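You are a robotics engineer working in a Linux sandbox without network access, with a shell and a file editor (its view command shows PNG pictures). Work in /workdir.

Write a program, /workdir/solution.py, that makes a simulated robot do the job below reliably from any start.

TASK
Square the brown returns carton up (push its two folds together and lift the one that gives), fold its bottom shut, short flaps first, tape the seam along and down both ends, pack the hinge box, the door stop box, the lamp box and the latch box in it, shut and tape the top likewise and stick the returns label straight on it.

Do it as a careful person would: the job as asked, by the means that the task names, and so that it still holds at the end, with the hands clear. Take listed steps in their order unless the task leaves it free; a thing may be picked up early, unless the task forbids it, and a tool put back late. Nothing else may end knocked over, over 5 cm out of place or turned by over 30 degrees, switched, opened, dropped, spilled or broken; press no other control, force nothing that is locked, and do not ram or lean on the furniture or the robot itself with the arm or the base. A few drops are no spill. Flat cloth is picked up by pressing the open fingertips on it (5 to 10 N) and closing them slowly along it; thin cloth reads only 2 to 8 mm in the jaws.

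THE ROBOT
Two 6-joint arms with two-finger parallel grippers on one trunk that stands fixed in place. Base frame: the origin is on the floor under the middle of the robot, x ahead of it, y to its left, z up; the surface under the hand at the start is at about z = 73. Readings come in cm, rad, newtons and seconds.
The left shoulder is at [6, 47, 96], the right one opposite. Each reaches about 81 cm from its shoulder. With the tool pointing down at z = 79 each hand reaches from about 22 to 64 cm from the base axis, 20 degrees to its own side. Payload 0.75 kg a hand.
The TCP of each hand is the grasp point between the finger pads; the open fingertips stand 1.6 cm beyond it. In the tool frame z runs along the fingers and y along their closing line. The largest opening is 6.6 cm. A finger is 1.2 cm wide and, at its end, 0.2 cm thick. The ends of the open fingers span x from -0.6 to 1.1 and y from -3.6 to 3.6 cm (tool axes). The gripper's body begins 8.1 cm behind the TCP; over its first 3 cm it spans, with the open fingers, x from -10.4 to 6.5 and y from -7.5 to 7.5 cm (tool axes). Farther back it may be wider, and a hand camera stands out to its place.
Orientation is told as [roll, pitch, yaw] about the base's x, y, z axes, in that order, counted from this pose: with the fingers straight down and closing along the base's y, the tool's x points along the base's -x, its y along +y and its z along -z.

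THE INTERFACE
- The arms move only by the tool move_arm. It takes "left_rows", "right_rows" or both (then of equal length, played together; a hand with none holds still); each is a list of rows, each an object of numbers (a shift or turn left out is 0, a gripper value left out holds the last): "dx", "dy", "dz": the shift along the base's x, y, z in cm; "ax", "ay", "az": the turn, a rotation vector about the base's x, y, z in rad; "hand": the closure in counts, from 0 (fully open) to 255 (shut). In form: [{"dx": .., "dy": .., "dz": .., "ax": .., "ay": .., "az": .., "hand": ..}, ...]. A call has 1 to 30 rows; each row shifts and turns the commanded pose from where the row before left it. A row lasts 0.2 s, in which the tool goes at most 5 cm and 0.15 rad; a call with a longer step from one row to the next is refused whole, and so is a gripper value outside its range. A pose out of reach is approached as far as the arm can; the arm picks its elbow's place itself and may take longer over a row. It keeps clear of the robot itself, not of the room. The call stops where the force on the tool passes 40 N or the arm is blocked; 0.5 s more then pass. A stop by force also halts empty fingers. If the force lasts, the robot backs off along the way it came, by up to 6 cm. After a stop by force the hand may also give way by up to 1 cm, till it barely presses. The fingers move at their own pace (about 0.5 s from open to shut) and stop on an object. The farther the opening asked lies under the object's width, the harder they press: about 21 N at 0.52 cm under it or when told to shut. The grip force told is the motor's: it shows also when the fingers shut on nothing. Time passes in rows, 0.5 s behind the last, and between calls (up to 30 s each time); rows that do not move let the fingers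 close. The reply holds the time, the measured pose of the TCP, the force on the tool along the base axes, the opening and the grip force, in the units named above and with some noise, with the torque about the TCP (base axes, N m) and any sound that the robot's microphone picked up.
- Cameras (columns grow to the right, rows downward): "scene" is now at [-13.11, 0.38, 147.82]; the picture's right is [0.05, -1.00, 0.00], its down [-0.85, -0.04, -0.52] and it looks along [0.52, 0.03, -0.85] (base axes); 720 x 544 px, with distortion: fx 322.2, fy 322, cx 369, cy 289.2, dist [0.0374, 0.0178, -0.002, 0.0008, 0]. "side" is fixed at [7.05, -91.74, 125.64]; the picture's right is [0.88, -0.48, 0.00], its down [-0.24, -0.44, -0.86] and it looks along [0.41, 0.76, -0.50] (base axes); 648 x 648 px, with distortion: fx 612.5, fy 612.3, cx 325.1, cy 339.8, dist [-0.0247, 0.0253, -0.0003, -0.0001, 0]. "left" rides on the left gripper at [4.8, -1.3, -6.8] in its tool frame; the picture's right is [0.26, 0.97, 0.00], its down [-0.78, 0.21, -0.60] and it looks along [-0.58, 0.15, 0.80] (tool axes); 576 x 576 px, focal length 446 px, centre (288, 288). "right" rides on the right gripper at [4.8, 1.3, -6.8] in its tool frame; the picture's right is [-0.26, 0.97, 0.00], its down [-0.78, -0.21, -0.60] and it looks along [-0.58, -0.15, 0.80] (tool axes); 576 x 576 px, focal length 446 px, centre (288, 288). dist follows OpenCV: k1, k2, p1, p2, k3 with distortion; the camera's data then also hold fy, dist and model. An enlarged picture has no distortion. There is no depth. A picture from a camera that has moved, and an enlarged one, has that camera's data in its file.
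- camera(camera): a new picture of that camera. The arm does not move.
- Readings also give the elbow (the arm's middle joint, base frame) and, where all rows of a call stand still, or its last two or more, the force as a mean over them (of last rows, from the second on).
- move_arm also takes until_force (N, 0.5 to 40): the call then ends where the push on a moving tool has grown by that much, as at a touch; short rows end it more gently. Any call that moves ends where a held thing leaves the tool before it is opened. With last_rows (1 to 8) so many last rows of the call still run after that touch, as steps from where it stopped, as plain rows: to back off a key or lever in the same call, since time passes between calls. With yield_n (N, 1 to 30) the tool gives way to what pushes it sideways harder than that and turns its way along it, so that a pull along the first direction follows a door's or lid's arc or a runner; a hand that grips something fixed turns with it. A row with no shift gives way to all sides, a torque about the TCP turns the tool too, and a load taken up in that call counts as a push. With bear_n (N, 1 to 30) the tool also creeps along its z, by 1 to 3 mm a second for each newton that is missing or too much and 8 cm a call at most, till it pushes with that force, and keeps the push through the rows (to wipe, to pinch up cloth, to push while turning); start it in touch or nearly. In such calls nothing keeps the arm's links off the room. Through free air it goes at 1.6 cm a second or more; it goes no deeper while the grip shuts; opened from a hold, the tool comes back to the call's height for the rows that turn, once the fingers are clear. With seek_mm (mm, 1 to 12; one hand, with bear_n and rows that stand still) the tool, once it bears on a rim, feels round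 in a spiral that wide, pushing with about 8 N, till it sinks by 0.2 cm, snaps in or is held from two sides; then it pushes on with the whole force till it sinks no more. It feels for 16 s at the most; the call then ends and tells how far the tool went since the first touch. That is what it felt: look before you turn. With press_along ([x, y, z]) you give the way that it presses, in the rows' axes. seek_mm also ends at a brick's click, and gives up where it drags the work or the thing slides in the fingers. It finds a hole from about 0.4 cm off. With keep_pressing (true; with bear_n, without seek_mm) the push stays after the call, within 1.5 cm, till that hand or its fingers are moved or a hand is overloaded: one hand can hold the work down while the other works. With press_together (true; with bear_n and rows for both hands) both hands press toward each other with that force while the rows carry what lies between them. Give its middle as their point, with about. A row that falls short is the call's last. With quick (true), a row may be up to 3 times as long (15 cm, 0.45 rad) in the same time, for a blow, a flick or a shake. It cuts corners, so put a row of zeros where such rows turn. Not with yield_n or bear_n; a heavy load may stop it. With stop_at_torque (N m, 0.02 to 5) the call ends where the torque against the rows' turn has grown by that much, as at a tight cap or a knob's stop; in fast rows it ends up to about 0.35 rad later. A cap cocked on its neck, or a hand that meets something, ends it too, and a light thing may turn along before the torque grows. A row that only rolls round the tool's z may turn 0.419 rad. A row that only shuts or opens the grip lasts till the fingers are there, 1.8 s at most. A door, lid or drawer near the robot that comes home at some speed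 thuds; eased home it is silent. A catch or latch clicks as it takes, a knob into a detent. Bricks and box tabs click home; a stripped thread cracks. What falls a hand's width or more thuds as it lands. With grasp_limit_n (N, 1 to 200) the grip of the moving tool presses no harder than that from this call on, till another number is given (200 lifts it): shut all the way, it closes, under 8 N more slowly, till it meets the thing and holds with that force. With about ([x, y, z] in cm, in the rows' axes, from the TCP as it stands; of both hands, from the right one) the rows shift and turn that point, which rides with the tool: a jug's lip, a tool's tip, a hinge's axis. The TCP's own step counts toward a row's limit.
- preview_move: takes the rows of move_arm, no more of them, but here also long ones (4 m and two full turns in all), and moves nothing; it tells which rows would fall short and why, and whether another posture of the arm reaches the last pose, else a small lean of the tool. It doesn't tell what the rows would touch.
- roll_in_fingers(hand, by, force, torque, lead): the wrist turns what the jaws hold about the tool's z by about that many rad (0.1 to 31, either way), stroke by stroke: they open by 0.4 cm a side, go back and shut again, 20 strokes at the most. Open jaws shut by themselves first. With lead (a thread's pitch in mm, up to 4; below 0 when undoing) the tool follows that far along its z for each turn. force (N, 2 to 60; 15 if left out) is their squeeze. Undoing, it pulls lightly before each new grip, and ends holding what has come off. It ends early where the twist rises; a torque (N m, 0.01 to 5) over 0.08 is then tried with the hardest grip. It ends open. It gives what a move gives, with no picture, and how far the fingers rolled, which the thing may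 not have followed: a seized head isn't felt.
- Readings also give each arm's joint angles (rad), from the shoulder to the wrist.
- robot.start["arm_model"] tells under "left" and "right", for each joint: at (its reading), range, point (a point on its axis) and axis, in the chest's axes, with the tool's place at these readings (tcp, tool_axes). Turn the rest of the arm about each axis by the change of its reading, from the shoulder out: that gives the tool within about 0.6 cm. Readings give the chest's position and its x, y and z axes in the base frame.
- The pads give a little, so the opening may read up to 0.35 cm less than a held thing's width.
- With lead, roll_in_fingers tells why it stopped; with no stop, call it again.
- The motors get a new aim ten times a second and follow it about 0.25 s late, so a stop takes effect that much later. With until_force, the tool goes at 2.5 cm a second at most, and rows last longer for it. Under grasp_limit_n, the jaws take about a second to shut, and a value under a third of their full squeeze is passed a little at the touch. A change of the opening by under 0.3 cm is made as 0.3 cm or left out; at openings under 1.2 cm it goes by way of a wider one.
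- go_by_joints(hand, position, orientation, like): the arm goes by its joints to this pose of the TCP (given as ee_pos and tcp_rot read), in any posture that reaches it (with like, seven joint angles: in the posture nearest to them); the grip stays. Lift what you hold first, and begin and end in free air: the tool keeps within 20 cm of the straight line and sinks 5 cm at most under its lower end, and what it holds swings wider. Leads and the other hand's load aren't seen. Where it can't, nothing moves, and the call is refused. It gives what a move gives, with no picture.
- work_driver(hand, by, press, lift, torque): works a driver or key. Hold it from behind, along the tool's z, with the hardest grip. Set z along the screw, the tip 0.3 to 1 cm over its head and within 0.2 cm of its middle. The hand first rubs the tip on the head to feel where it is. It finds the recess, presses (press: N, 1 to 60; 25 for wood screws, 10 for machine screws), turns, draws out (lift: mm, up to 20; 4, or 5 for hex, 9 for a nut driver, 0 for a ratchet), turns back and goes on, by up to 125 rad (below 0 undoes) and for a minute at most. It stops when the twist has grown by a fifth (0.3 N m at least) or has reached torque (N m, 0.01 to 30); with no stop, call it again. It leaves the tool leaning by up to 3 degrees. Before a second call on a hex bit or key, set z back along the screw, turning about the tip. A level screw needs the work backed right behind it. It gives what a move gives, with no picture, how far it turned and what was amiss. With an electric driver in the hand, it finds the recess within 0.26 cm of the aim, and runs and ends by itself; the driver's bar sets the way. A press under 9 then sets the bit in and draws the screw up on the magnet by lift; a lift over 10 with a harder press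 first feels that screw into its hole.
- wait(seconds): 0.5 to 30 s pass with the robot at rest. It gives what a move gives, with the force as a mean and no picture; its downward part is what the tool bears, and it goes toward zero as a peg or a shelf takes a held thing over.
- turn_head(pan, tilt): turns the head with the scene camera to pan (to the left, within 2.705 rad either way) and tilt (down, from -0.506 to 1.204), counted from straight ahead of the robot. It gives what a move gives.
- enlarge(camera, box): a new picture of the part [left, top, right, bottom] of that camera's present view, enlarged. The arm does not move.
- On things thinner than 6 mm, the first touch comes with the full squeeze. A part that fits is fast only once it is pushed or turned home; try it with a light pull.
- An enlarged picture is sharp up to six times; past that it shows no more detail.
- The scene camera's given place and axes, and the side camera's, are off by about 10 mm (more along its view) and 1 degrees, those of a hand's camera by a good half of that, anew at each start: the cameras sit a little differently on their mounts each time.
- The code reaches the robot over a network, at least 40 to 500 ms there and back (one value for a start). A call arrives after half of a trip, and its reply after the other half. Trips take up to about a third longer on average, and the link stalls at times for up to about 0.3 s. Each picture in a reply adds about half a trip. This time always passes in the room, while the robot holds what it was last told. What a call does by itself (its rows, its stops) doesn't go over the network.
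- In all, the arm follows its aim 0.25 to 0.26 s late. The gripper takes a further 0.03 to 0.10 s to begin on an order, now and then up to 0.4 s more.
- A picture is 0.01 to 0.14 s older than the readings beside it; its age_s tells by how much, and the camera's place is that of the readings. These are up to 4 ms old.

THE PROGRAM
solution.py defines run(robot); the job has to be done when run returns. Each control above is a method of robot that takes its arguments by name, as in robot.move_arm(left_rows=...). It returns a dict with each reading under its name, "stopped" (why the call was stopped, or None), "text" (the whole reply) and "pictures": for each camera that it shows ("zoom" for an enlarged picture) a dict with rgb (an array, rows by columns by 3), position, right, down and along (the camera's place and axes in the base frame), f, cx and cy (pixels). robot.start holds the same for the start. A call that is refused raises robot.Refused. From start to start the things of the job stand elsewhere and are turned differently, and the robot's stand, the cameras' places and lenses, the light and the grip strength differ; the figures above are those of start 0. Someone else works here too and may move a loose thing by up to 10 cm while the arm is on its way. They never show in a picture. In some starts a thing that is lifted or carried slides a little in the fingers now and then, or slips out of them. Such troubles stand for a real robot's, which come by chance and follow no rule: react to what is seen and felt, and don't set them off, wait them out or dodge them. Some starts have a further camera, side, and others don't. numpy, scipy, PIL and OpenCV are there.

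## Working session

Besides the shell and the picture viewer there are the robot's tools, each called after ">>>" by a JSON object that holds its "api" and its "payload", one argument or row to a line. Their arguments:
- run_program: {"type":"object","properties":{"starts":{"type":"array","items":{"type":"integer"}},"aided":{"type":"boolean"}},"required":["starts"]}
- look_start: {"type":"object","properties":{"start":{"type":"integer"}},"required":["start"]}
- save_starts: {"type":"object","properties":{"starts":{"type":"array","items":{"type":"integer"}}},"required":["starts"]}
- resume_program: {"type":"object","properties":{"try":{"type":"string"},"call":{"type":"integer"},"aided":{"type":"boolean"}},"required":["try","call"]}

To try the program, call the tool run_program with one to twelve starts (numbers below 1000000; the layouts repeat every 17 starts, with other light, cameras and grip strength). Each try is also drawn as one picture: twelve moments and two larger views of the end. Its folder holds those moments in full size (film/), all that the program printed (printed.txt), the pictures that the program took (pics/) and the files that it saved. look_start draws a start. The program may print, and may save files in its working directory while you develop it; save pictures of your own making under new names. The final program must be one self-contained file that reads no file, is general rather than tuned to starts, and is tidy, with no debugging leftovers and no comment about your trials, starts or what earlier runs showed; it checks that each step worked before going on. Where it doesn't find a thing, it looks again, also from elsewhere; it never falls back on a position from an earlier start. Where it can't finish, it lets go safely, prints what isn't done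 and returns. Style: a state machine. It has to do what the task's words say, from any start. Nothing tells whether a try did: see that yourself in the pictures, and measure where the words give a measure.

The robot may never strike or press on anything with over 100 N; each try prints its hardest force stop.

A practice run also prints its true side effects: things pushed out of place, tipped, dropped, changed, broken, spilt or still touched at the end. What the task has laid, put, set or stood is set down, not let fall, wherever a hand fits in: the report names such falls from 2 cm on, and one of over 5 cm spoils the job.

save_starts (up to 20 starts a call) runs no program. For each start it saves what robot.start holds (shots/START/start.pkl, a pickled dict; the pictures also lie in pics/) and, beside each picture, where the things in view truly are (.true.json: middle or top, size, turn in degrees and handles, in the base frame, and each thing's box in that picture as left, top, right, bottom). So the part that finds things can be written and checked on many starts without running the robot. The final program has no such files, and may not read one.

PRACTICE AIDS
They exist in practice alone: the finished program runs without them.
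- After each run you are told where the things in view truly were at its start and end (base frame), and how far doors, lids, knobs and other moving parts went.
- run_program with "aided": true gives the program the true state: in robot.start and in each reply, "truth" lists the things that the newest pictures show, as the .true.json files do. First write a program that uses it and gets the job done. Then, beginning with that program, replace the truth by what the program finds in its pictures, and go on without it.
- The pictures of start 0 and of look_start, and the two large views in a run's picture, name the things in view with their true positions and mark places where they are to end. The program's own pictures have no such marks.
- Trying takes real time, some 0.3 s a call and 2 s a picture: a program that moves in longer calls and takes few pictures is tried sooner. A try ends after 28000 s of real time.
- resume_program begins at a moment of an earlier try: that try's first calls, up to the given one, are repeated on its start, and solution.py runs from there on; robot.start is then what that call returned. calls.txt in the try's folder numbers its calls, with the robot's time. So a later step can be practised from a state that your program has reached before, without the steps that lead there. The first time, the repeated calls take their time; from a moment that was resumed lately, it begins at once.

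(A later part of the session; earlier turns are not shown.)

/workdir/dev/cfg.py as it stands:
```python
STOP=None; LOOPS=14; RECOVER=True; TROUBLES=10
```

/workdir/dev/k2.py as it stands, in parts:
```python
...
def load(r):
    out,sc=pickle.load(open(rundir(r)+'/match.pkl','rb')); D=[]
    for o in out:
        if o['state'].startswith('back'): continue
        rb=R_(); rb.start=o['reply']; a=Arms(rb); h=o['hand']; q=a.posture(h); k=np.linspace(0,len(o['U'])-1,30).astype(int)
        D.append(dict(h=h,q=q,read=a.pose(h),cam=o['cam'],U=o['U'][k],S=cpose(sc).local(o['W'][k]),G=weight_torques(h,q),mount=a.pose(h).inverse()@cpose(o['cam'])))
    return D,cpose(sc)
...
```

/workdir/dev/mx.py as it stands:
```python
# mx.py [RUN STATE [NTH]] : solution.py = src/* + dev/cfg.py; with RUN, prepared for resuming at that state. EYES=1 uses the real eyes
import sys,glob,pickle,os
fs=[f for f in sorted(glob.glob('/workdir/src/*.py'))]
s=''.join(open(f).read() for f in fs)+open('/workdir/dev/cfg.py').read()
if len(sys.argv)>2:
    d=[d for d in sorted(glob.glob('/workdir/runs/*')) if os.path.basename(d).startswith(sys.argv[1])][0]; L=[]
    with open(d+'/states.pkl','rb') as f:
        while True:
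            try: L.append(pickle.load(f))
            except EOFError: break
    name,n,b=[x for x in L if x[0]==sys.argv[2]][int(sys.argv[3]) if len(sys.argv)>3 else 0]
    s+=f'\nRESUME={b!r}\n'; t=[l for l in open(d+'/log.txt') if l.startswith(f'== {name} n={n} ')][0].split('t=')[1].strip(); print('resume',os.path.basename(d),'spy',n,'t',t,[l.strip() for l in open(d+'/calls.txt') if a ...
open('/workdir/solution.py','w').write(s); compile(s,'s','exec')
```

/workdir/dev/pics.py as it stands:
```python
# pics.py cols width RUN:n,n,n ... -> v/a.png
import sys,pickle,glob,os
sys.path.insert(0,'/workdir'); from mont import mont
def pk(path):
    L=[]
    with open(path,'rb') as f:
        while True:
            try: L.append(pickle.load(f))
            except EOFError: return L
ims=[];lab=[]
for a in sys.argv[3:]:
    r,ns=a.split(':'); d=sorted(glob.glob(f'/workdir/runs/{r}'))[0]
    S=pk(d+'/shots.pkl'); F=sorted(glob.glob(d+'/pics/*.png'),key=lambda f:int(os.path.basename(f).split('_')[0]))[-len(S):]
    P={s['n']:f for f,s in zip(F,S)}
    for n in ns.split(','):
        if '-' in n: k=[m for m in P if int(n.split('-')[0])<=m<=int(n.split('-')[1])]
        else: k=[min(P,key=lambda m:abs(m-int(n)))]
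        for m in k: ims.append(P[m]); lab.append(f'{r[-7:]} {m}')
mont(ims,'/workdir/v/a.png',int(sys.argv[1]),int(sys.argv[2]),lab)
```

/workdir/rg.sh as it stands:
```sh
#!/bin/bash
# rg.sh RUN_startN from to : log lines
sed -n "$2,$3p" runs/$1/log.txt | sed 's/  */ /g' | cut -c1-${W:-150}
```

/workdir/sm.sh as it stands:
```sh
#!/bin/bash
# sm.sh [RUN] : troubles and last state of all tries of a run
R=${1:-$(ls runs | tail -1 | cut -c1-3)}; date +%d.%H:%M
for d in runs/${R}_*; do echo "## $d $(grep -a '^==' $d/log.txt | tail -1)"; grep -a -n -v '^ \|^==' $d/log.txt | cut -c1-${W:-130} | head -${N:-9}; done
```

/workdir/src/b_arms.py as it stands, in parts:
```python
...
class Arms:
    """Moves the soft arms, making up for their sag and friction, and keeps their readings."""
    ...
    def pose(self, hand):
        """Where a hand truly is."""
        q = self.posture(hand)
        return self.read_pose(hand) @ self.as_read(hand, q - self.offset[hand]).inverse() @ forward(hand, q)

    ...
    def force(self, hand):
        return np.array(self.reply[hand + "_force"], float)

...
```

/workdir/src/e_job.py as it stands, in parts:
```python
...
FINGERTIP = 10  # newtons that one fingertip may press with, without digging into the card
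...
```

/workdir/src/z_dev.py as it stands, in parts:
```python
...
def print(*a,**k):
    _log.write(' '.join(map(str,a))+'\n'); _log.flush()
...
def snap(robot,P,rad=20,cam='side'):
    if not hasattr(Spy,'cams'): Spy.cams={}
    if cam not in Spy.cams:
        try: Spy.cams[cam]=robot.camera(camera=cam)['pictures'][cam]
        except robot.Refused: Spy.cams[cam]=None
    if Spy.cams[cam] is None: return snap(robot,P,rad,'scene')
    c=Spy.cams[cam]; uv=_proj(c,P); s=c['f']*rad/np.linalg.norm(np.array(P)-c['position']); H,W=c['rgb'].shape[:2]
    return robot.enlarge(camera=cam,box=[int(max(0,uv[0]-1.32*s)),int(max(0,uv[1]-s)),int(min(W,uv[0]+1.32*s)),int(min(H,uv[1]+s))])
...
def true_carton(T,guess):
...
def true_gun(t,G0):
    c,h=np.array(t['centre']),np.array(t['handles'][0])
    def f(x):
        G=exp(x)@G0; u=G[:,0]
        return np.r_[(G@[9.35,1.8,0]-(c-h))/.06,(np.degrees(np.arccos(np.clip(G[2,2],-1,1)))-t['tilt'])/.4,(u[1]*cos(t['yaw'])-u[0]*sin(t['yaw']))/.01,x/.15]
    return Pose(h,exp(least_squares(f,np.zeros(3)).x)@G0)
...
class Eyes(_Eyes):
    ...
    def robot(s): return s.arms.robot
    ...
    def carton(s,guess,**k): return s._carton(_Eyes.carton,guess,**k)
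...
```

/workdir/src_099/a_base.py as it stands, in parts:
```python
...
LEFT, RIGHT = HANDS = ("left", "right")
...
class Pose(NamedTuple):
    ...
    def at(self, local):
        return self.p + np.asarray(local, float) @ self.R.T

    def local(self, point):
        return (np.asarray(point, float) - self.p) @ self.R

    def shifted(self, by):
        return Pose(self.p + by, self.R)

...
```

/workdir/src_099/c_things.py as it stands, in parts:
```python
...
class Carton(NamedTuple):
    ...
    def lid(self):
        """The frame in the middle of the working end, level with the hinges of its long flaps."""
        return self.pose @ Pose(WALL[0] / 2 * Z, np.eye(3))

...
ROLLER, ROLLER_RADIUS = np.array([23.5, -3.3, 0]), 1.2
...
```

```bash
cd /workdir && W=140 N=11 ./sm.sh 104
```

```text
30.23:06
## runs/104_start12 == press_label n=1188 t=1902.2
19:open_up: the carton has not opened
89:tape_left_end: the right arm can't follow its way
138:tape_left_end: the tape has not caught on the wall
188:tape_left_end: the tape has not caught on the wall
303:hand_over: the lamp box has been moved
## runs/104_start17 == press_label n=793 t=1317.1
231:return_gun: a move ended early: stopped in row 27 (right hand): the held thing left the tool; the commanded pose is now the measured one
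## runs/104_start19 == press_label n=754 t=1380.8
## runs/104_start20 == press_label n=1332 t=2410.7
31:open_up: the carton has not opened
98:tape_right_end: the tape has not caught on the wall
129:tape_right_end: the tape has not caught on the wall
183:check_tape: the tape has a gap
206:tape_right_end: the tape has not caught on the wall
230:tape_right_end: the tape has not caught on the wall
284:check_tape: the tape has a gap
337:check_tape: the tape has a gap
## runs/104_start21 == press_label n=1056 t=1482.0
22:open_up: the carton has not opened
38:open_up: the carton has not opened
57:open_up: the carton has not opened
73:open_up: the carton has not opened
89:open_up: the carton has not opened
239:stow: a move ended early: stopped in row 3 (right hand): the force on the tool passed its limit at 40 N (the readings are from after the
256:stow: a move ended early: stopped in row 3 (right hand): the force on the tool passed its limit at 40 N (the readings are from after the
## runs/104_start22 == press_label n=1074 t=1857.6
34:open_up: the carton has not opened
99:tape_right_end: the tape has not caught on the wall
123:tape_right_end: the tape has not caught on the wall
138:hold_long_flaps: the right arm can't reach [41. -4. 93.]
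## runs/104_start24 == recover n=687 t=879.7
115:check_tape: the tape has a gap
138:tape_right_end: the tape has not caught on the wall
213:hand_over: there is no room to take the hinge box
228:hand_over: there is no room to take the hinge box
243:hand_over: there is no room to take the hinge box
258:hand_over: there is no room to take the hinge box
273:hand_over: there is no room to take the hinge box
288:hand_over: there is no room to take the hinge box
303:hand_over: there is no room to take the hinge box
318:hand_over: there is no room to take the hinge box
333:hand_over: there is no room to take the hinge box
## runs/104_start26 == recover n=116 t=141.8
25:stand_up: the carton does not stand as it should
28:FAILED                                         ~~~~~~~~~~~~^^^^^^^^^^^^^^^^^^^^^^^^^^^^^^^^^^^^^^^^^^^^^^^^
35:cv2.error: OpenCV(4.12.0) /io/opencv/modules/imgproc/src/imgwarp.cpp:1703: error: (-215:Assertion failed) !_map1.empty() in function 'rem
36:
37:
## runs/104_start27 == press_label n=739 t=1117.2
## runs/104_start28 == hold_long_flaps n=969 t=1476.3
85:check_tape: the tape has a gap
211:fold_short_flaps: the right flap does not give
281:tape_left_end: the tape has not caught on the wall
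## runs/104_start30 == press_label n=1238 t=1955.8
105:check_tape: the tape has a gap
125:fetch_gun: a move ended early: stopped in row 12 (right hand): the held thing left the tool; the commanded pose is now the measured one
145:fetch_gun: a move ended early: stopped in row 8 (right hand): the held thing left the tool; the commanded pose is now the measured one
198:check_tape: the tape has a gap
221:tape_right_end: the tape has not caught on the wall
275:check_tape: the tape has a gap
399:fold_short_flaps: the right flap does not give
## runs/104_start33 == hold_long_flaps n=564 t=976.6
31:open_up: the carton has not opened
102:tape_right_end: the tape has not caught on the wall
129:tape_right_end: the tape has not caught on the wall
```

```bash
cd /workdir
export W=125; ./rg.sh 104_start20 91 98; echo; ./rg.sh 104_start22 92 99;echo; ./rg.sh 104_start33 95 102; for r in 20 24 28 30; do grep -a "^    tape\|has a gap" runs/104_start$r/log.txt | sed 's/  */ /g' | tr '\n' ' '; echo; done
```

```text
 see n=324 scene blue tape gun (39.6 -69.2 75.9) 10 moved 0.0 q0.63 a118/154 
 see n=328 scene blue tape gun (39.6 -69.2 75.9) 10 moved 0.0 q0.62 a115/154 err roller (-0.0 0.1 -0.0)(0.0 0.0 0.4)
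== tape_right_end n=333 t=547.1
 carton n=335 (36.2,-22.2) yaw -64 roll 0 th 89.6 N90 F91 L90 R92 q0.73 ERR (0.4 -0.3 0.4 -0.4 -2.5 -0.3 1.2 -0.0 0.0) up 0.1
 see n=336 blue tape gun (47.9 -48.3 110.2) 103 moved 0.7 q0.44 a89/138 err roller (0.1 0.2 -0.1)(0.4 0.3 0.3) held (4.4 -0.0
 see n=338 blue tape gun (48.0 -47.2 109.0) 115 moved 0.1 q0.48 a87/140 err roller (0.1 0.5 -0.1)(-1.5 0.5 1.2) held (4.4 -0.
 ! 341 563.7 ['heard: rip']
tape_right_end: the tape has not caught on the wall

== fetch_gun n=327 t=510.0
 see n=328 scene blue tape gun (38.8 -59.8 75.9) 1 moved 0.0 q0.69 a108/147 
 see n=332 scene blue tape gun (38.8 -59.8 75.9) 1 moved 0.0 q0.68 a103/147 err roller (0.1 -0.3 0.0)(-0.0 -0.0 0.5)
== tape_right_end n=338 t=529.9
 carton n=341 (37.3,-22.2) yaw -63 roll 0 th 89.7 N90 F91 L91 R93 q0.86 
 see n=342 blue tape gun (49.8 -48.1 110.5) 109 moved 0.5 q0.69 a92/139 err roller (-0.2 0.1 0.1)(0.4 -0.2 -0.2) held (4.8 -0
 see n=344 blue tape gun (49.9 -46.8 109.1) 116 moved 0.1 q0.68 a90/138 err roller (-0.2 0.3 0.2)(-1.1 -0.1 0.1) held (4.8 -0
tape_right_end: the tape has not caught on the wall

== fetch_gun n=346 t=555.3
 see n=347 scene blue tape gun (39.9 -49.2 75.9) 7 moved 0.0 q0.70 a67/152 
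 see n=351 scene blue tape gun (39.9 -49.2 75.9) 7 moved 0.0 q0.66 a60/152 err roller (0.1 -0.1 -0.0)(0.0 0.0 0.5)
== tape_right_end n=357 t=575.7
 carton n=360 (36.2,-24.5) yaw -51 roll 0 th 89.0 N87 F90 L89 R92 q0.76 ERR (0.5 -0.4 0.2 -0.9 -0.5 -2.8 -0.5 -0.0 0.0) up 0.
 see n=361 blue tape gun (53.4 -46.7 110.7) 118 moved 0.5 q0.68 a91/126 err roller (-0.2 0.3 0.1)(-0.7 -0.1 1.2) held (4.8 0.
 see n=363 blue tape gun (53.5 -46.2 109.0) 130 moved 0.1 q0.60 a93/128 err roller (-0.2 0.0 0.0)(1.0 0.1 0.7) held (4.9 0.1 
tape_right_end: the tape has not caught on the wall
 tape (1 32 33) check_tape: the tape has a gap  tape (1 32 33) check_tape: the tape has a gap  tape (1 32 33) check_tape: the tape has a gap  tape (31 31 32)  tape (30 29 29 21 20 20 19 18 17 15 15 13 12 10 9)  tape (34 34 32)  tape (29 29 28 26 26 26 25 24 22 21 20 17 16 14 13) 
 tape (32 34 35)  tape (30 29 0 22 22 22 22 20 18 16 14 14 13 11 10) check_tape: the tape has a gap  tape (32 34 35)  tape (31 30 29 22 22 23 22 20 18 16 14 13 12 11 10) 
 tape (33 34 0) check_tape: the tape has a gap  tape (33 34 34)  tape (31 31 32 20 20 20 21 21 19 17 15 13 11 10 9) 
 tape (0 34 35) check_tape: the tape has a gap  tape (0 34 34) check_tape: the tape has a gap  tape (0 33 34) check_tape: the tape has a gap  tape (32 33 33)  tape (26 25 26 21 20 19 17 16 14 13 12 11 9 7 7)  tape (35 35 33)  tape (26 25 25 22 22 22 22 21 20 18 18 17 15 14 14) 
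```

```bash
cd /workdir && cat > dev/cfg_roll.py <<'E'
_move=Arms.move
def _mv(a,*x,**k):
    r=_move(a,*x,**k); j=a.robot.job
    if a.robot.state in ROLLS and j.gun is None and 'right' in k:
        snap(a.robot,j.carton.lid.at((8,0,3)),26,'scene'); T=a.robot.last; c,up=true_carton(T,j.carton); lid=c.lid.shifted(up*Z); est=a.pose(RIGHT)@j.held
        if 'blue tape gun' in T:
            G=true_gun(T['blue tape gun'],est.R); u=lid.R.T@G.R
            print(f' ~{a.robot.n} C({c.x:.1f},{c.y:.1f},{c.yaw:.0f},{up:.1f}) true',lid.local(G.at(ROLLER)),'est',j.carton.lid.local(est.at(ROLLER)),'goal',j.carton.lid.local((a.goal[RIGHT].pose@j.held).at(ROLLER)),f'lean {np.degrees(np.arctan2(-u[2,0],-u[0,0])):.0f} ax',(u[:,2]*57).round(),'F',(a.force(RIGHT)@lid.R).round())
        if SIDE: snap(a.robot,est.at(ROLLER),11,'side')
    return r
Arms.move=_mv
E
(echo "STOP=lambda n,j:n in('recover','tape_left_end'); LOOPS=14; RECOVER=True; TROUBLES=10; ROLLS=('tape_right_end',); SIDE=1"; cat dev/cfg_roll.py) > dev/cfg.py; python3 dev/mx.py 104_start22 tape_right_end 0; for r in 20 22 33 30; do ls runs/104_start$r/pics | grep -c side; done; python3 -c "
import pickle
for s in (3,5,16,13): print(s,list(pickle.load(open(f'shots/{s}/start.pkl','rb'))['pictures']))"
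```

```text
resume 104_start22 spy 338 t 529.9 ['338 529.9 s move_arm']
2
2
2
2
3 ['scene', 'right', 'left', 'side']
5 ['scene', 'right', 'left', 'side']
16 ['scene', 'right', 'left', 'side']
13 ['scene', 'right', 'left', 'side']
```

>>> {"api": "resume_program", "payload": {
  "try": "104_start22",
  "call": 338,
  "aided": true
}}

```text
start 22: the program ran to its end; ended at 574 s after 23 calls; force stops 0; side effects: returns carton back bottom is still touched; returns carton front bottom is still touched; returns gun is still touched; picture: runs/105_start22/film.png
truly, at the start (base frame, cm): brown returns carton middle [46.9, -21.0, 73.2], turned -90.0 degrees; hinge box middle [36.1, 9.9, 74.9], turned 12.0 degrees; brown returns carton inside top [42.4, -21.0, 81.8], turned -90.0 degrees; door stop box middle [46.1, 12.0, 75.4], turned 12.0 degrees; lamp box middle [34.5, 17.5, 76.3], turned 12.0 degrees; latch box middle [44.5, 19.8, 75.1], turned 12.0 degrees; returns label middle [59.0, 9.5, 80.5], turned -65.0 degrees; brown returns carton left bottom flap middle [37.9, -17.6, 73.9], turned to 0.0 degrees (shut 90.0, open 0.0); brown returns carton front bottom flap middle [37.5, -21.1, 73.2], turned to 0.0 degrees (shut 90.0, open 0.0); brown returns carton left wall middle [46.9, -17.5, 73.9], turned to 2.0 degrees (shut 90.0, open 0.0); brown returns carton back bottom flap middle [37.6, -38.1, 74.2], turned to 0.0 degrees (shut 90.0, open 0.0); brown returns carton back wall middle [47.0, -38.0, 74.2], turned to 178.0 degrees (shut 90.0, open 0.0); brown returns carton right bottom flap middle [38.0, -41.6, 73.5], turned to -0.0 degrees (shut 90.0, open 0.0); brown returns carton left top flap middle [55.9, -17.5, 73.9], turned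 to 0.0 degrees (shut 90.0, open 0.0); brown returns carton front top flap middle [56.3, -21.0, 73.2], turned to 0.0 degrees (shut 90.0, open 0.0); spares tray middle [40.4, 14.9, 73.6], turned 12.0 degrees
truly, at the end (base frame, cm): brown returns carton middle [29.4, -25.7, 86.6], turned -63.0 degrees; hinge box middle [36.1, 9.9, 74.9], turned 12.0 degrees; brown returns carton inside top [37.1, -21.7, 91.1], turned -63.0 degrees; door stop box middle [46.1, 12.0, 75.4], turned 12.0 degrees; lamp box middle [34.5, 17.5, 76.3], turned 12.0 degrees; latch box middle [44.5, 19.8, 75.1], turned 12.0 degrees; returns label middle [59.0, 9.5, 80.5], turned -65.0 degrees; brown returns carton left bottom flap middle [33.6, -14.8, 91.3], turned to 90.0 degrees (shut 90.0, open 0.0); blue tape gun middle [42.9, -32.1, 105.4], turned 114.0 degrees; brown returns carton left wall middle [31.6, -10.9, 86.6], turned to 89.5 degrees (shut 90.0, open 0.0); brown returns carton front bottom flap middle [33.2, -23.7, 91.7], turned to 90.3 degrees (shut 90.0, open 0.0); brown returns carton back bottom flap middle [41.1, -19.8, 91.7], turned to 90.3 degrees (shut 90.0, open 0.0); brown returns carton back wall middle [44.9, -17.9, 86.6], turned to 90.5 degrees (shut 90.0, open 0.0); brown returns carton left top flap middle [31.6, -10.9, 77.6], turned to -1.0 degrees (shut 90.0, open 0.0); brown returns carton right bottom flap middle [40.8, -28.8, 91.3], turned to 90.2 degrees (shut 90.0, open 0.0); brown returns carton front top flap middle [29.5, -25.6, 77.3], turned to 1.1 degrees (shut 90.0, open 0.0)
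truly, parts that move: brown returns carton left bottom flap turns from 90 (shut) to 0 (open) degrees: 0 at the start, -0.1 to 109.1 on the way, 90 at the end; brown returns carton front bottom flap turns from 90 (shut) to 0 (open) degrees: 0 at the start, -0.7 to 90.3 on the way, 90.3 at the end; brown returns carton left wall turns from 90 (shut) to 0 (open) degrees: 2 at the start, 2 to 135 on the way, 89.5 at the end; brown returns carton back bottom flap turns from 90 (shut) to 0 (open) degrees: 0 at the start, -14.1 to 90.5 on the way, 90.3 at the end; brown returns carton back wall turns from 90 (shut) to 0 (open) degrees: 178 at the start, 45 to 178 on the way, 90.5 at the end; brown returns carton right bottom flap turns from 90 (shut) to 0 (open) degrees: -0 at the start, -0.1 to 165.2 on the way, 90.2 at the end; brown returns carton left top flap turns from 90 (shut) to 0 (open) degrees: 0 at the start, -1.4 to 0.1 on the way, -1 at the end; brown returns carton front top flap turns from 90 (shut) to 0 (open) degrees: 0 at the start, 0 to 4.1 on the way, 1.1 at the end
```

```bash
cd /workdir; W=170 ./rg.sh 105_start22 1 60 | grep -v "see n"
```

```text
== tape_right_end n=338 t=529.9
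 carton n=341 (37.3,-22.2) yaw -63 roll 0 th 89.8 N90 F91 L91 R93 q0.85 
 ! 346 545.3 ['heard: rip']
 ! 349 558.1 ['heard: rip']
 carton n=351 (37.4,-22.2) yaw -63 roll 0 th 89.9 N91 F91 L91 R93 q0.79 
 ! 355 566.0 ['heard: snap, rip']
 ! 357 569.5 ['heard: rip']
 ! 359 572.5 ['heard: rip']
 carton n=361 (37.4,-22.1) yaw -63 roll 0 th 90.2 N91 F91 L91 R93 q0.68 
== tape_left_end n=361 t=572.5
```

```bash
cd /workdir && sed -i "s/and 'right' in k:/and (k.get('right') is not None or len(x)>1 and x[1] is not None):/" dev/cfg_roll.py && (echo "STOP=lambda n,j:n in('recover','tape_left_end'); LOOPS=14; RECOVER=True; TROUBLES=10; ROLLS=('tape_right_end',); SIDE=1"; cat dev/cfg_roll.py) > dev/cfg.py; python3 dev/mx.py 104_start22 tape_right_end 0; sed -n 339,356p runs/104_start22/calls.txt | xargs
```

```text
resume 104_start22 spy 338 t 529.9 ['338 529.9 s move_arm']
339 535.4 s move_arm 340 538.2 s move_arm 341 538.5 s enlarge 342 539.7 s enlarge 343 541.0 s move_arm 344 541.3 s enlarge 345 542.7 s move_arm 346 545.1 s move_arm 347 547.6 s move_arm 348 550.0 s move_arm 349 552.5 s move_arm 350 554.9 s move_arm 351 557.3 s move_arm 352 563.3 s move_arm 353 570.2 s move_arm 354 572.1 s go_by_joints 355 574.0 s go_by_joints 356 578.1 s move_arm
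```

>>> {"api": "resume_program", "payload": {
  "try": "104_start22",
  "call": 338,
  "aided": true
}}

```text
start 22: the program ran to its end; ended at 569 s after 35 calls; force stops 0; side effects: returns carton back bottom is still touched; returns carton front bottom is still touched; returns gun is still touched; picture: runs/106_start22/film.png
truly, at the start (base frame, cm): brown returns carton middle [46.9, -21.0, 73.2], turned -90.0 degrees; hinge box middle [36.1, 9.9, 74.9], turned 12.0 degrees; brown returns carton inside top [42.4, -21.0, 81.8], turned -90.0 degrees; door stop box middle [46.1, 12.0, 75.4], turned 12.0 degrees; lamp box middle [34.5, 17.5, 76.3], turned 12.0 degrees; latch box middle [44.5, 19.8, 75.1], turned 12.0 degrees; returns label middle [59.0, 9.5, 80.5], turned -65.0 degrees; brown returns carton left bottom flap middle [37.9, -17.6, 73.9], turned to 0.0 degrees (shut 90.0, open 0.0); brown returns carton front bottom flap middle [37.5, -21.1, 73.2], turned to 0.0 degrees (shut 90.0, open 0.0); brown returns carton left wall middle [46.9, -17.5, 73.9], turned to 2.0 degrees (shut 90.0, open 0.0); brown returns carton back bottom flap middle [37.6, -38.1, 74.2], turned to 0.0 degrees (shut 90.0, open 0.0); brown returns carton back wall middle [47.0, -38.0, 74.2], turned to 178.0 degrees (shut 90.0, open 0.0); brown returns carton right bottom flap middle [38.0, -41.6, 73.5], turned to -0.0 degrees (shut 90.0, open 0.0); brown returns carton left top flap middle [55.9, -17.5, 73.9], turned to 0.0 degrees (shut 90.0, open 0.0); brown returns carton front top flap middle [56.3, -21.0, 73.2], turned to 0.0 degrees (shut 90.0, open 0.0); spares tray middle [40.4, 14.9, 73.6], turned 12.0 degrees
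truly, at the end (base frame, cm): brown returns carton middle [28.6, -24.9, 87.0], turned -63.0 degrees; hinge box middle [36.1, 9.9, 74.9], turned 12.0 degrees; brown returns carton inside top [36.1, -20.8, 91.7], turned -63.0 degrees; door stop box middle [46.1, 12.0, 75.4], turned 12.0 degrees; lamp box middle [34.5, 17.5, 76.3], turned 12.0 degrees; latch box middle [44.5, 19.8, 75.1], turned 12.0 degrees; returns label middle [59.0, 9.5, 80.5], turned -65.0 degrees; brown returns carton left bottom flap middle [32.5, -13.8, 91.3], turned to 90.0 degrees (shut 90.0, open 0.0); blue tape gun middle [46.7, -40.6, 97.5], turned 115.0 degrees; brown returns carton left wall middle [30.8, -10.2, 86.4], turned to 89.5 degrees (shut 90.0, open 0.0); brown returns carton front bottom flap middle [32.2, -22.7, 92.1], turned to 90.3 degrees (shut 90.0, open 0.0); brown returns carton back bottom flap middle [40.0, -18.8, 92.4], turned to 90.3 degrees (shut 90.0, open 0.0); brown returns carton back wall middle [44.1, -17.1, 87.4], turned to 90.5 degrees (shut 90.0, open 0.0); brown returns carton right bottom flap middle [39.7, -27.8, 92.4], turned to 90.1 degrees (shut 90.0, open 0.0); brown returns carton left top flap middle [31.3, -10.6, 77.4], turned to -0.9 degrees (shut 90.0, open 0.0); brown returns carton front top flap middle [29.2, -25.4, 77.6], turned to 1.4 degrees (shut 90.0, open 0.0)
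truly, parts that move: brown returns carton left bottom flap turns from 90 (shut) to 0 (open) degrees: 0 at the start, 0 to 90 on the way, 90 at the end; brown returns carton front bottom flap turns from 90 (shut) to 0 (open) degrees: 0 at the start, 0 to 90.3 on the way, 90.3 at the end; brown returns carton left wall turns from 90 (shut) to 0 (open) degrees: 2 at the start, 2 to 89.5 on the way, 89.5 at the end; brown returns carton back bottom flap turns from 90 (shut) to 0 (open) degrees: 0 at the start, 0 to 90.3 on the way, 90.3 at the end; brown returns carton back wall turns from 90 (shut) to 0 (open) degrees: 178 at the start, 90.5 to 178 on the way, 90.5 at the end; brown returns carton right bottom flap turns from 90 (shut) to 0 (open) degrees: -0 at the start, -0 to 90.1 on the way, 90.1 at the end; brown returns carton left top flap turns from 90 (shut) to 0 (open) degrees: 0 at the start, -1 to 0 on the way, -0.9 at the end; brown returns carton front top flap turns from 90 (shut) to 0 (open) degrees: 0 at the start, 0 to 1.4 on the way, 1.4 at the end
```

```bash
cd /workdir; W=170 ./rg.sh 106_start22 1 60 | grep -v "see n"
```

```text
== tape_right_end n=338 t=529.9
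 ~341 C(37.1,-21.8,-63,0.1) true [18.9 2.4 1.5] est [18.3 1.7 1.6] goal [18.4 1.7 1.6] lean 49 ax [-38. -37. 20.] F [-5. -5. -7.]
 ~345 C(37.1,-21.8,-63,0.1) true [17.7 0.4 -2.1] est [17.6 -0.2 -2.1] goal [17.6 0. -2. ] lean 70 ax [ 0. -57. -3.] F [-5. -6. -7.]
 carton n=347 (37.4,-22.2) yaw -63 roll 0 th 89.6 N91 F91 L91 R93 q0.85 
 ~350 C(37.1,-21.8,-63,0.1) true [16.8 0.5 -3.6] est [16.6 0.2 -3.4] goal [16.6 0. -3.5] lean 70 ax [ -1. -57. -0.] F [ 1. 1. -1.]
 ~354 C(37.1,-21.8,-63,0.1) true [15. 0.3 -3.4] est [15.1 0.1 -3.4] goal [15. 0. -3.5] lean 69 ax [ 0. -57. 0.] F [ 5. 6. -2.]
 ~357 C(36.8,-21.5,-63,0.2) true [13.5 0.3 -6.1] est [13. 0. -5.7] goal [12.9 0. -5.8] lean 70 ax [ -0. -57. 1.] F [ 3. 0. -1.]
 ~360 C(36.6,-21.3,-63,0.3) true [13.6 0.5 -6.3] est [12.6 0.1 -5.7] goal [12.3 0. -5.8] lean 70 ax [ -1. -57. 1.] F [ 5. 1. -1.]
 ~363 C(36.4,-21.1,-63,0.3) true [13.7 0.5 -6.3] est [12.3 0. -5.6] goal [11.7 0. -5.8] lean 71 ax [ 1. -57. 0.] F [6. 1. 0.]
 ~366 C(36.4,-21.0,-63,0.3) true [13.7 0.4 -6.7] est [12. 0.1 -5.8] goal [11.1 0. -5.8] lean 72 ax [ -1. -57. 1.] F [ 6. 1. -1.]
 ~369 C(36.3,-21.0,-63,0.3) true [13.8 0.7 -6.8] est [11.7 0.1 -5.7] goal [10.5 0. -5.8] lean 74 ax [ -1. -57. 1.] F [ 6. 1. -0.]
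 ~372 C(36.3,-21.0,-63,0.3) true [13.7 0.5 -7.1] est [11.2 -0. -5.8] goal [ 9.9 0. -5.8] lean 75 ax [ -2. -57. 1.] F [8. 0. 0.]
tape_right_end: the tape has not caught on the wall
== recover n=373 t=567.5
```

```bash
cd /workdir && python3 dev/pics.py 4 380 106_start22:355,358,361,373 && python3 - <<'E'
import subprocess
E
```

```text
(no output)
```

View /workdir/v/a.png

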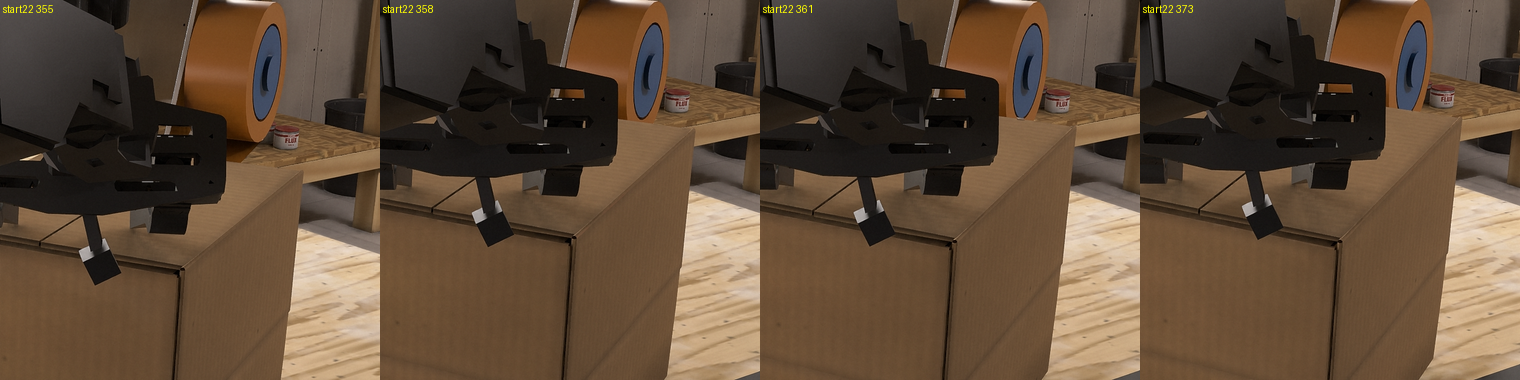

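```bash
cd /workdir; ls; wc -l src/*; cat dev/mx.py; cat dev/cfg.py; cat sm.sh rg.sh; ls tries 2>/dev/null | tail -20
```

```text
__pycache__
dev
last.sh
lg.sh
logs.sh
mont.py
pics
rg.sh
rs.sh
runs
shots
sm.sh
solution.py
src
src_087
src_097
src_099
start0
v
   336 src/a_base.py
   309 src/b_arms.py
   160 src/c_things.py
   193 src/c_views.py
   172 src/d_fit.py
   141 src/d_gsolid.py
   189 src/d_look.py
   702 src/e_job.py
   349 src/f_job.py
   131 src/g_main.py
   149 src/z_dev.py
  2831 total
# mx.py [RUN STATE [NTH]] : solution.py = src/* + dev/cfg.py; with RUN, prepared for resuming at that state. EYES=1 uses the real eyes
import sys,glob,pickle,os
fs=[f for f in sorted(glob.glob('/workdir/src/*.py'))]
s=''.join(open(f).read() for f in fs)+open('/workdir/dev/cfg.py').read()
if len(sys.argv)>2:
    d=[d for d in sorted(glob.glob('/workdir/runs/*')) if os.path.basename(d).startswith(sys.argv[1])][0]; L=[]
    with open(d+'/states.pkl','rb') as f:
        while True:
            try: L.append(pickle.load(f))
            except EOFError: break
    name,n,b=[x for x in L if x[0]==sys.argv[2]][int(sys.argv[3]) if len(sys.argv)>3 else 0]
    s+=f'\nRESUME={b!r}\n'; t=[l for l in open(d+'/log.txt') if l.startswith(f'== {name} n={n} ')][0].split('t=')[1].strip(); print('resume',os.path.basename(d),'spy',n,'t',t,[l.strip() for l in open(d+'/calls.txt') if abs(float(l.split()[1])-float(t))<.75 and abs(int(l.split()[0])-n)<12])
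open('/workdir/solution.py','w').write(s); compile(s,'s','exec')
STOP=lambda n,j:n in('recover','tape_left_end'); LOOPS=14; RECOVER=True; TROUBLES=10; ROLLS=('tape_right_end',); SIDE=1
_move=Arms.move
def _mv(a,*x,**k):
    r=_move(a,*x,**k); j=a.robot.job
    if a.robot.state in ROLLS and j.gun is None and (k.get('right') is not None or len(x)>1 and x[1] is not None):
        snap(a.robot,j.carton.lid.at((8,0,3)),26,'scene'); T=a.robot.last; c,up=true_carton(T,j.carton); lid=c.lid.shifted(up*Z); est=a.pose(RIGHT)@j.held
        if 'blue tape gun' in T:
            G=true_gun(T['blue tape gun'],est.R); u=lid.R.T@G.R
            print(f' ~{a.robot.n} C({c.x:.1f},{c.y:.1f},{c.yaw:.0f},{up:.1f}) true',lid.local(G.at(ROLLER)),'est',j.carton.lid.local(est.at(ROLLER)),'goal',j.carton.lid.local((a.goal[RIGHT].pose@j.held).at(ROLLER)),f'lean {np.degrees(np.arctan2(-u[2,0],-u[0,0])):.0f} ax',(u[:,2]*57).round(),'F',(a.force(RIGHT)@lid.R).round())
        if SIDE: snap(a.robot,est.at(ROLLER),11,'side')
    return r
Arms.move=_mv
#!/bin/bash
# sm.sh [RUN] : troubles and last state of all tries of a run
R=${1:-$(ls runs | tail -1 | cut -c1-3)}; date +%d.%H:%M
for d in runs/${R}_*; do echo "## $d $(grep -a '^==' $d/log.txt | tail -1)"; grep -a -n -v '^ \|^==' $d/log.txt | cut -c1-${W:-130} | head -${N:-9}; done
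#!/bin/bash
# rg.sh RUN_startN from to : log lines
sed -n "$2,$3p" runs/$1/log.txt | sed 's/  */ /g' | cut -c1-${W:-150}
```

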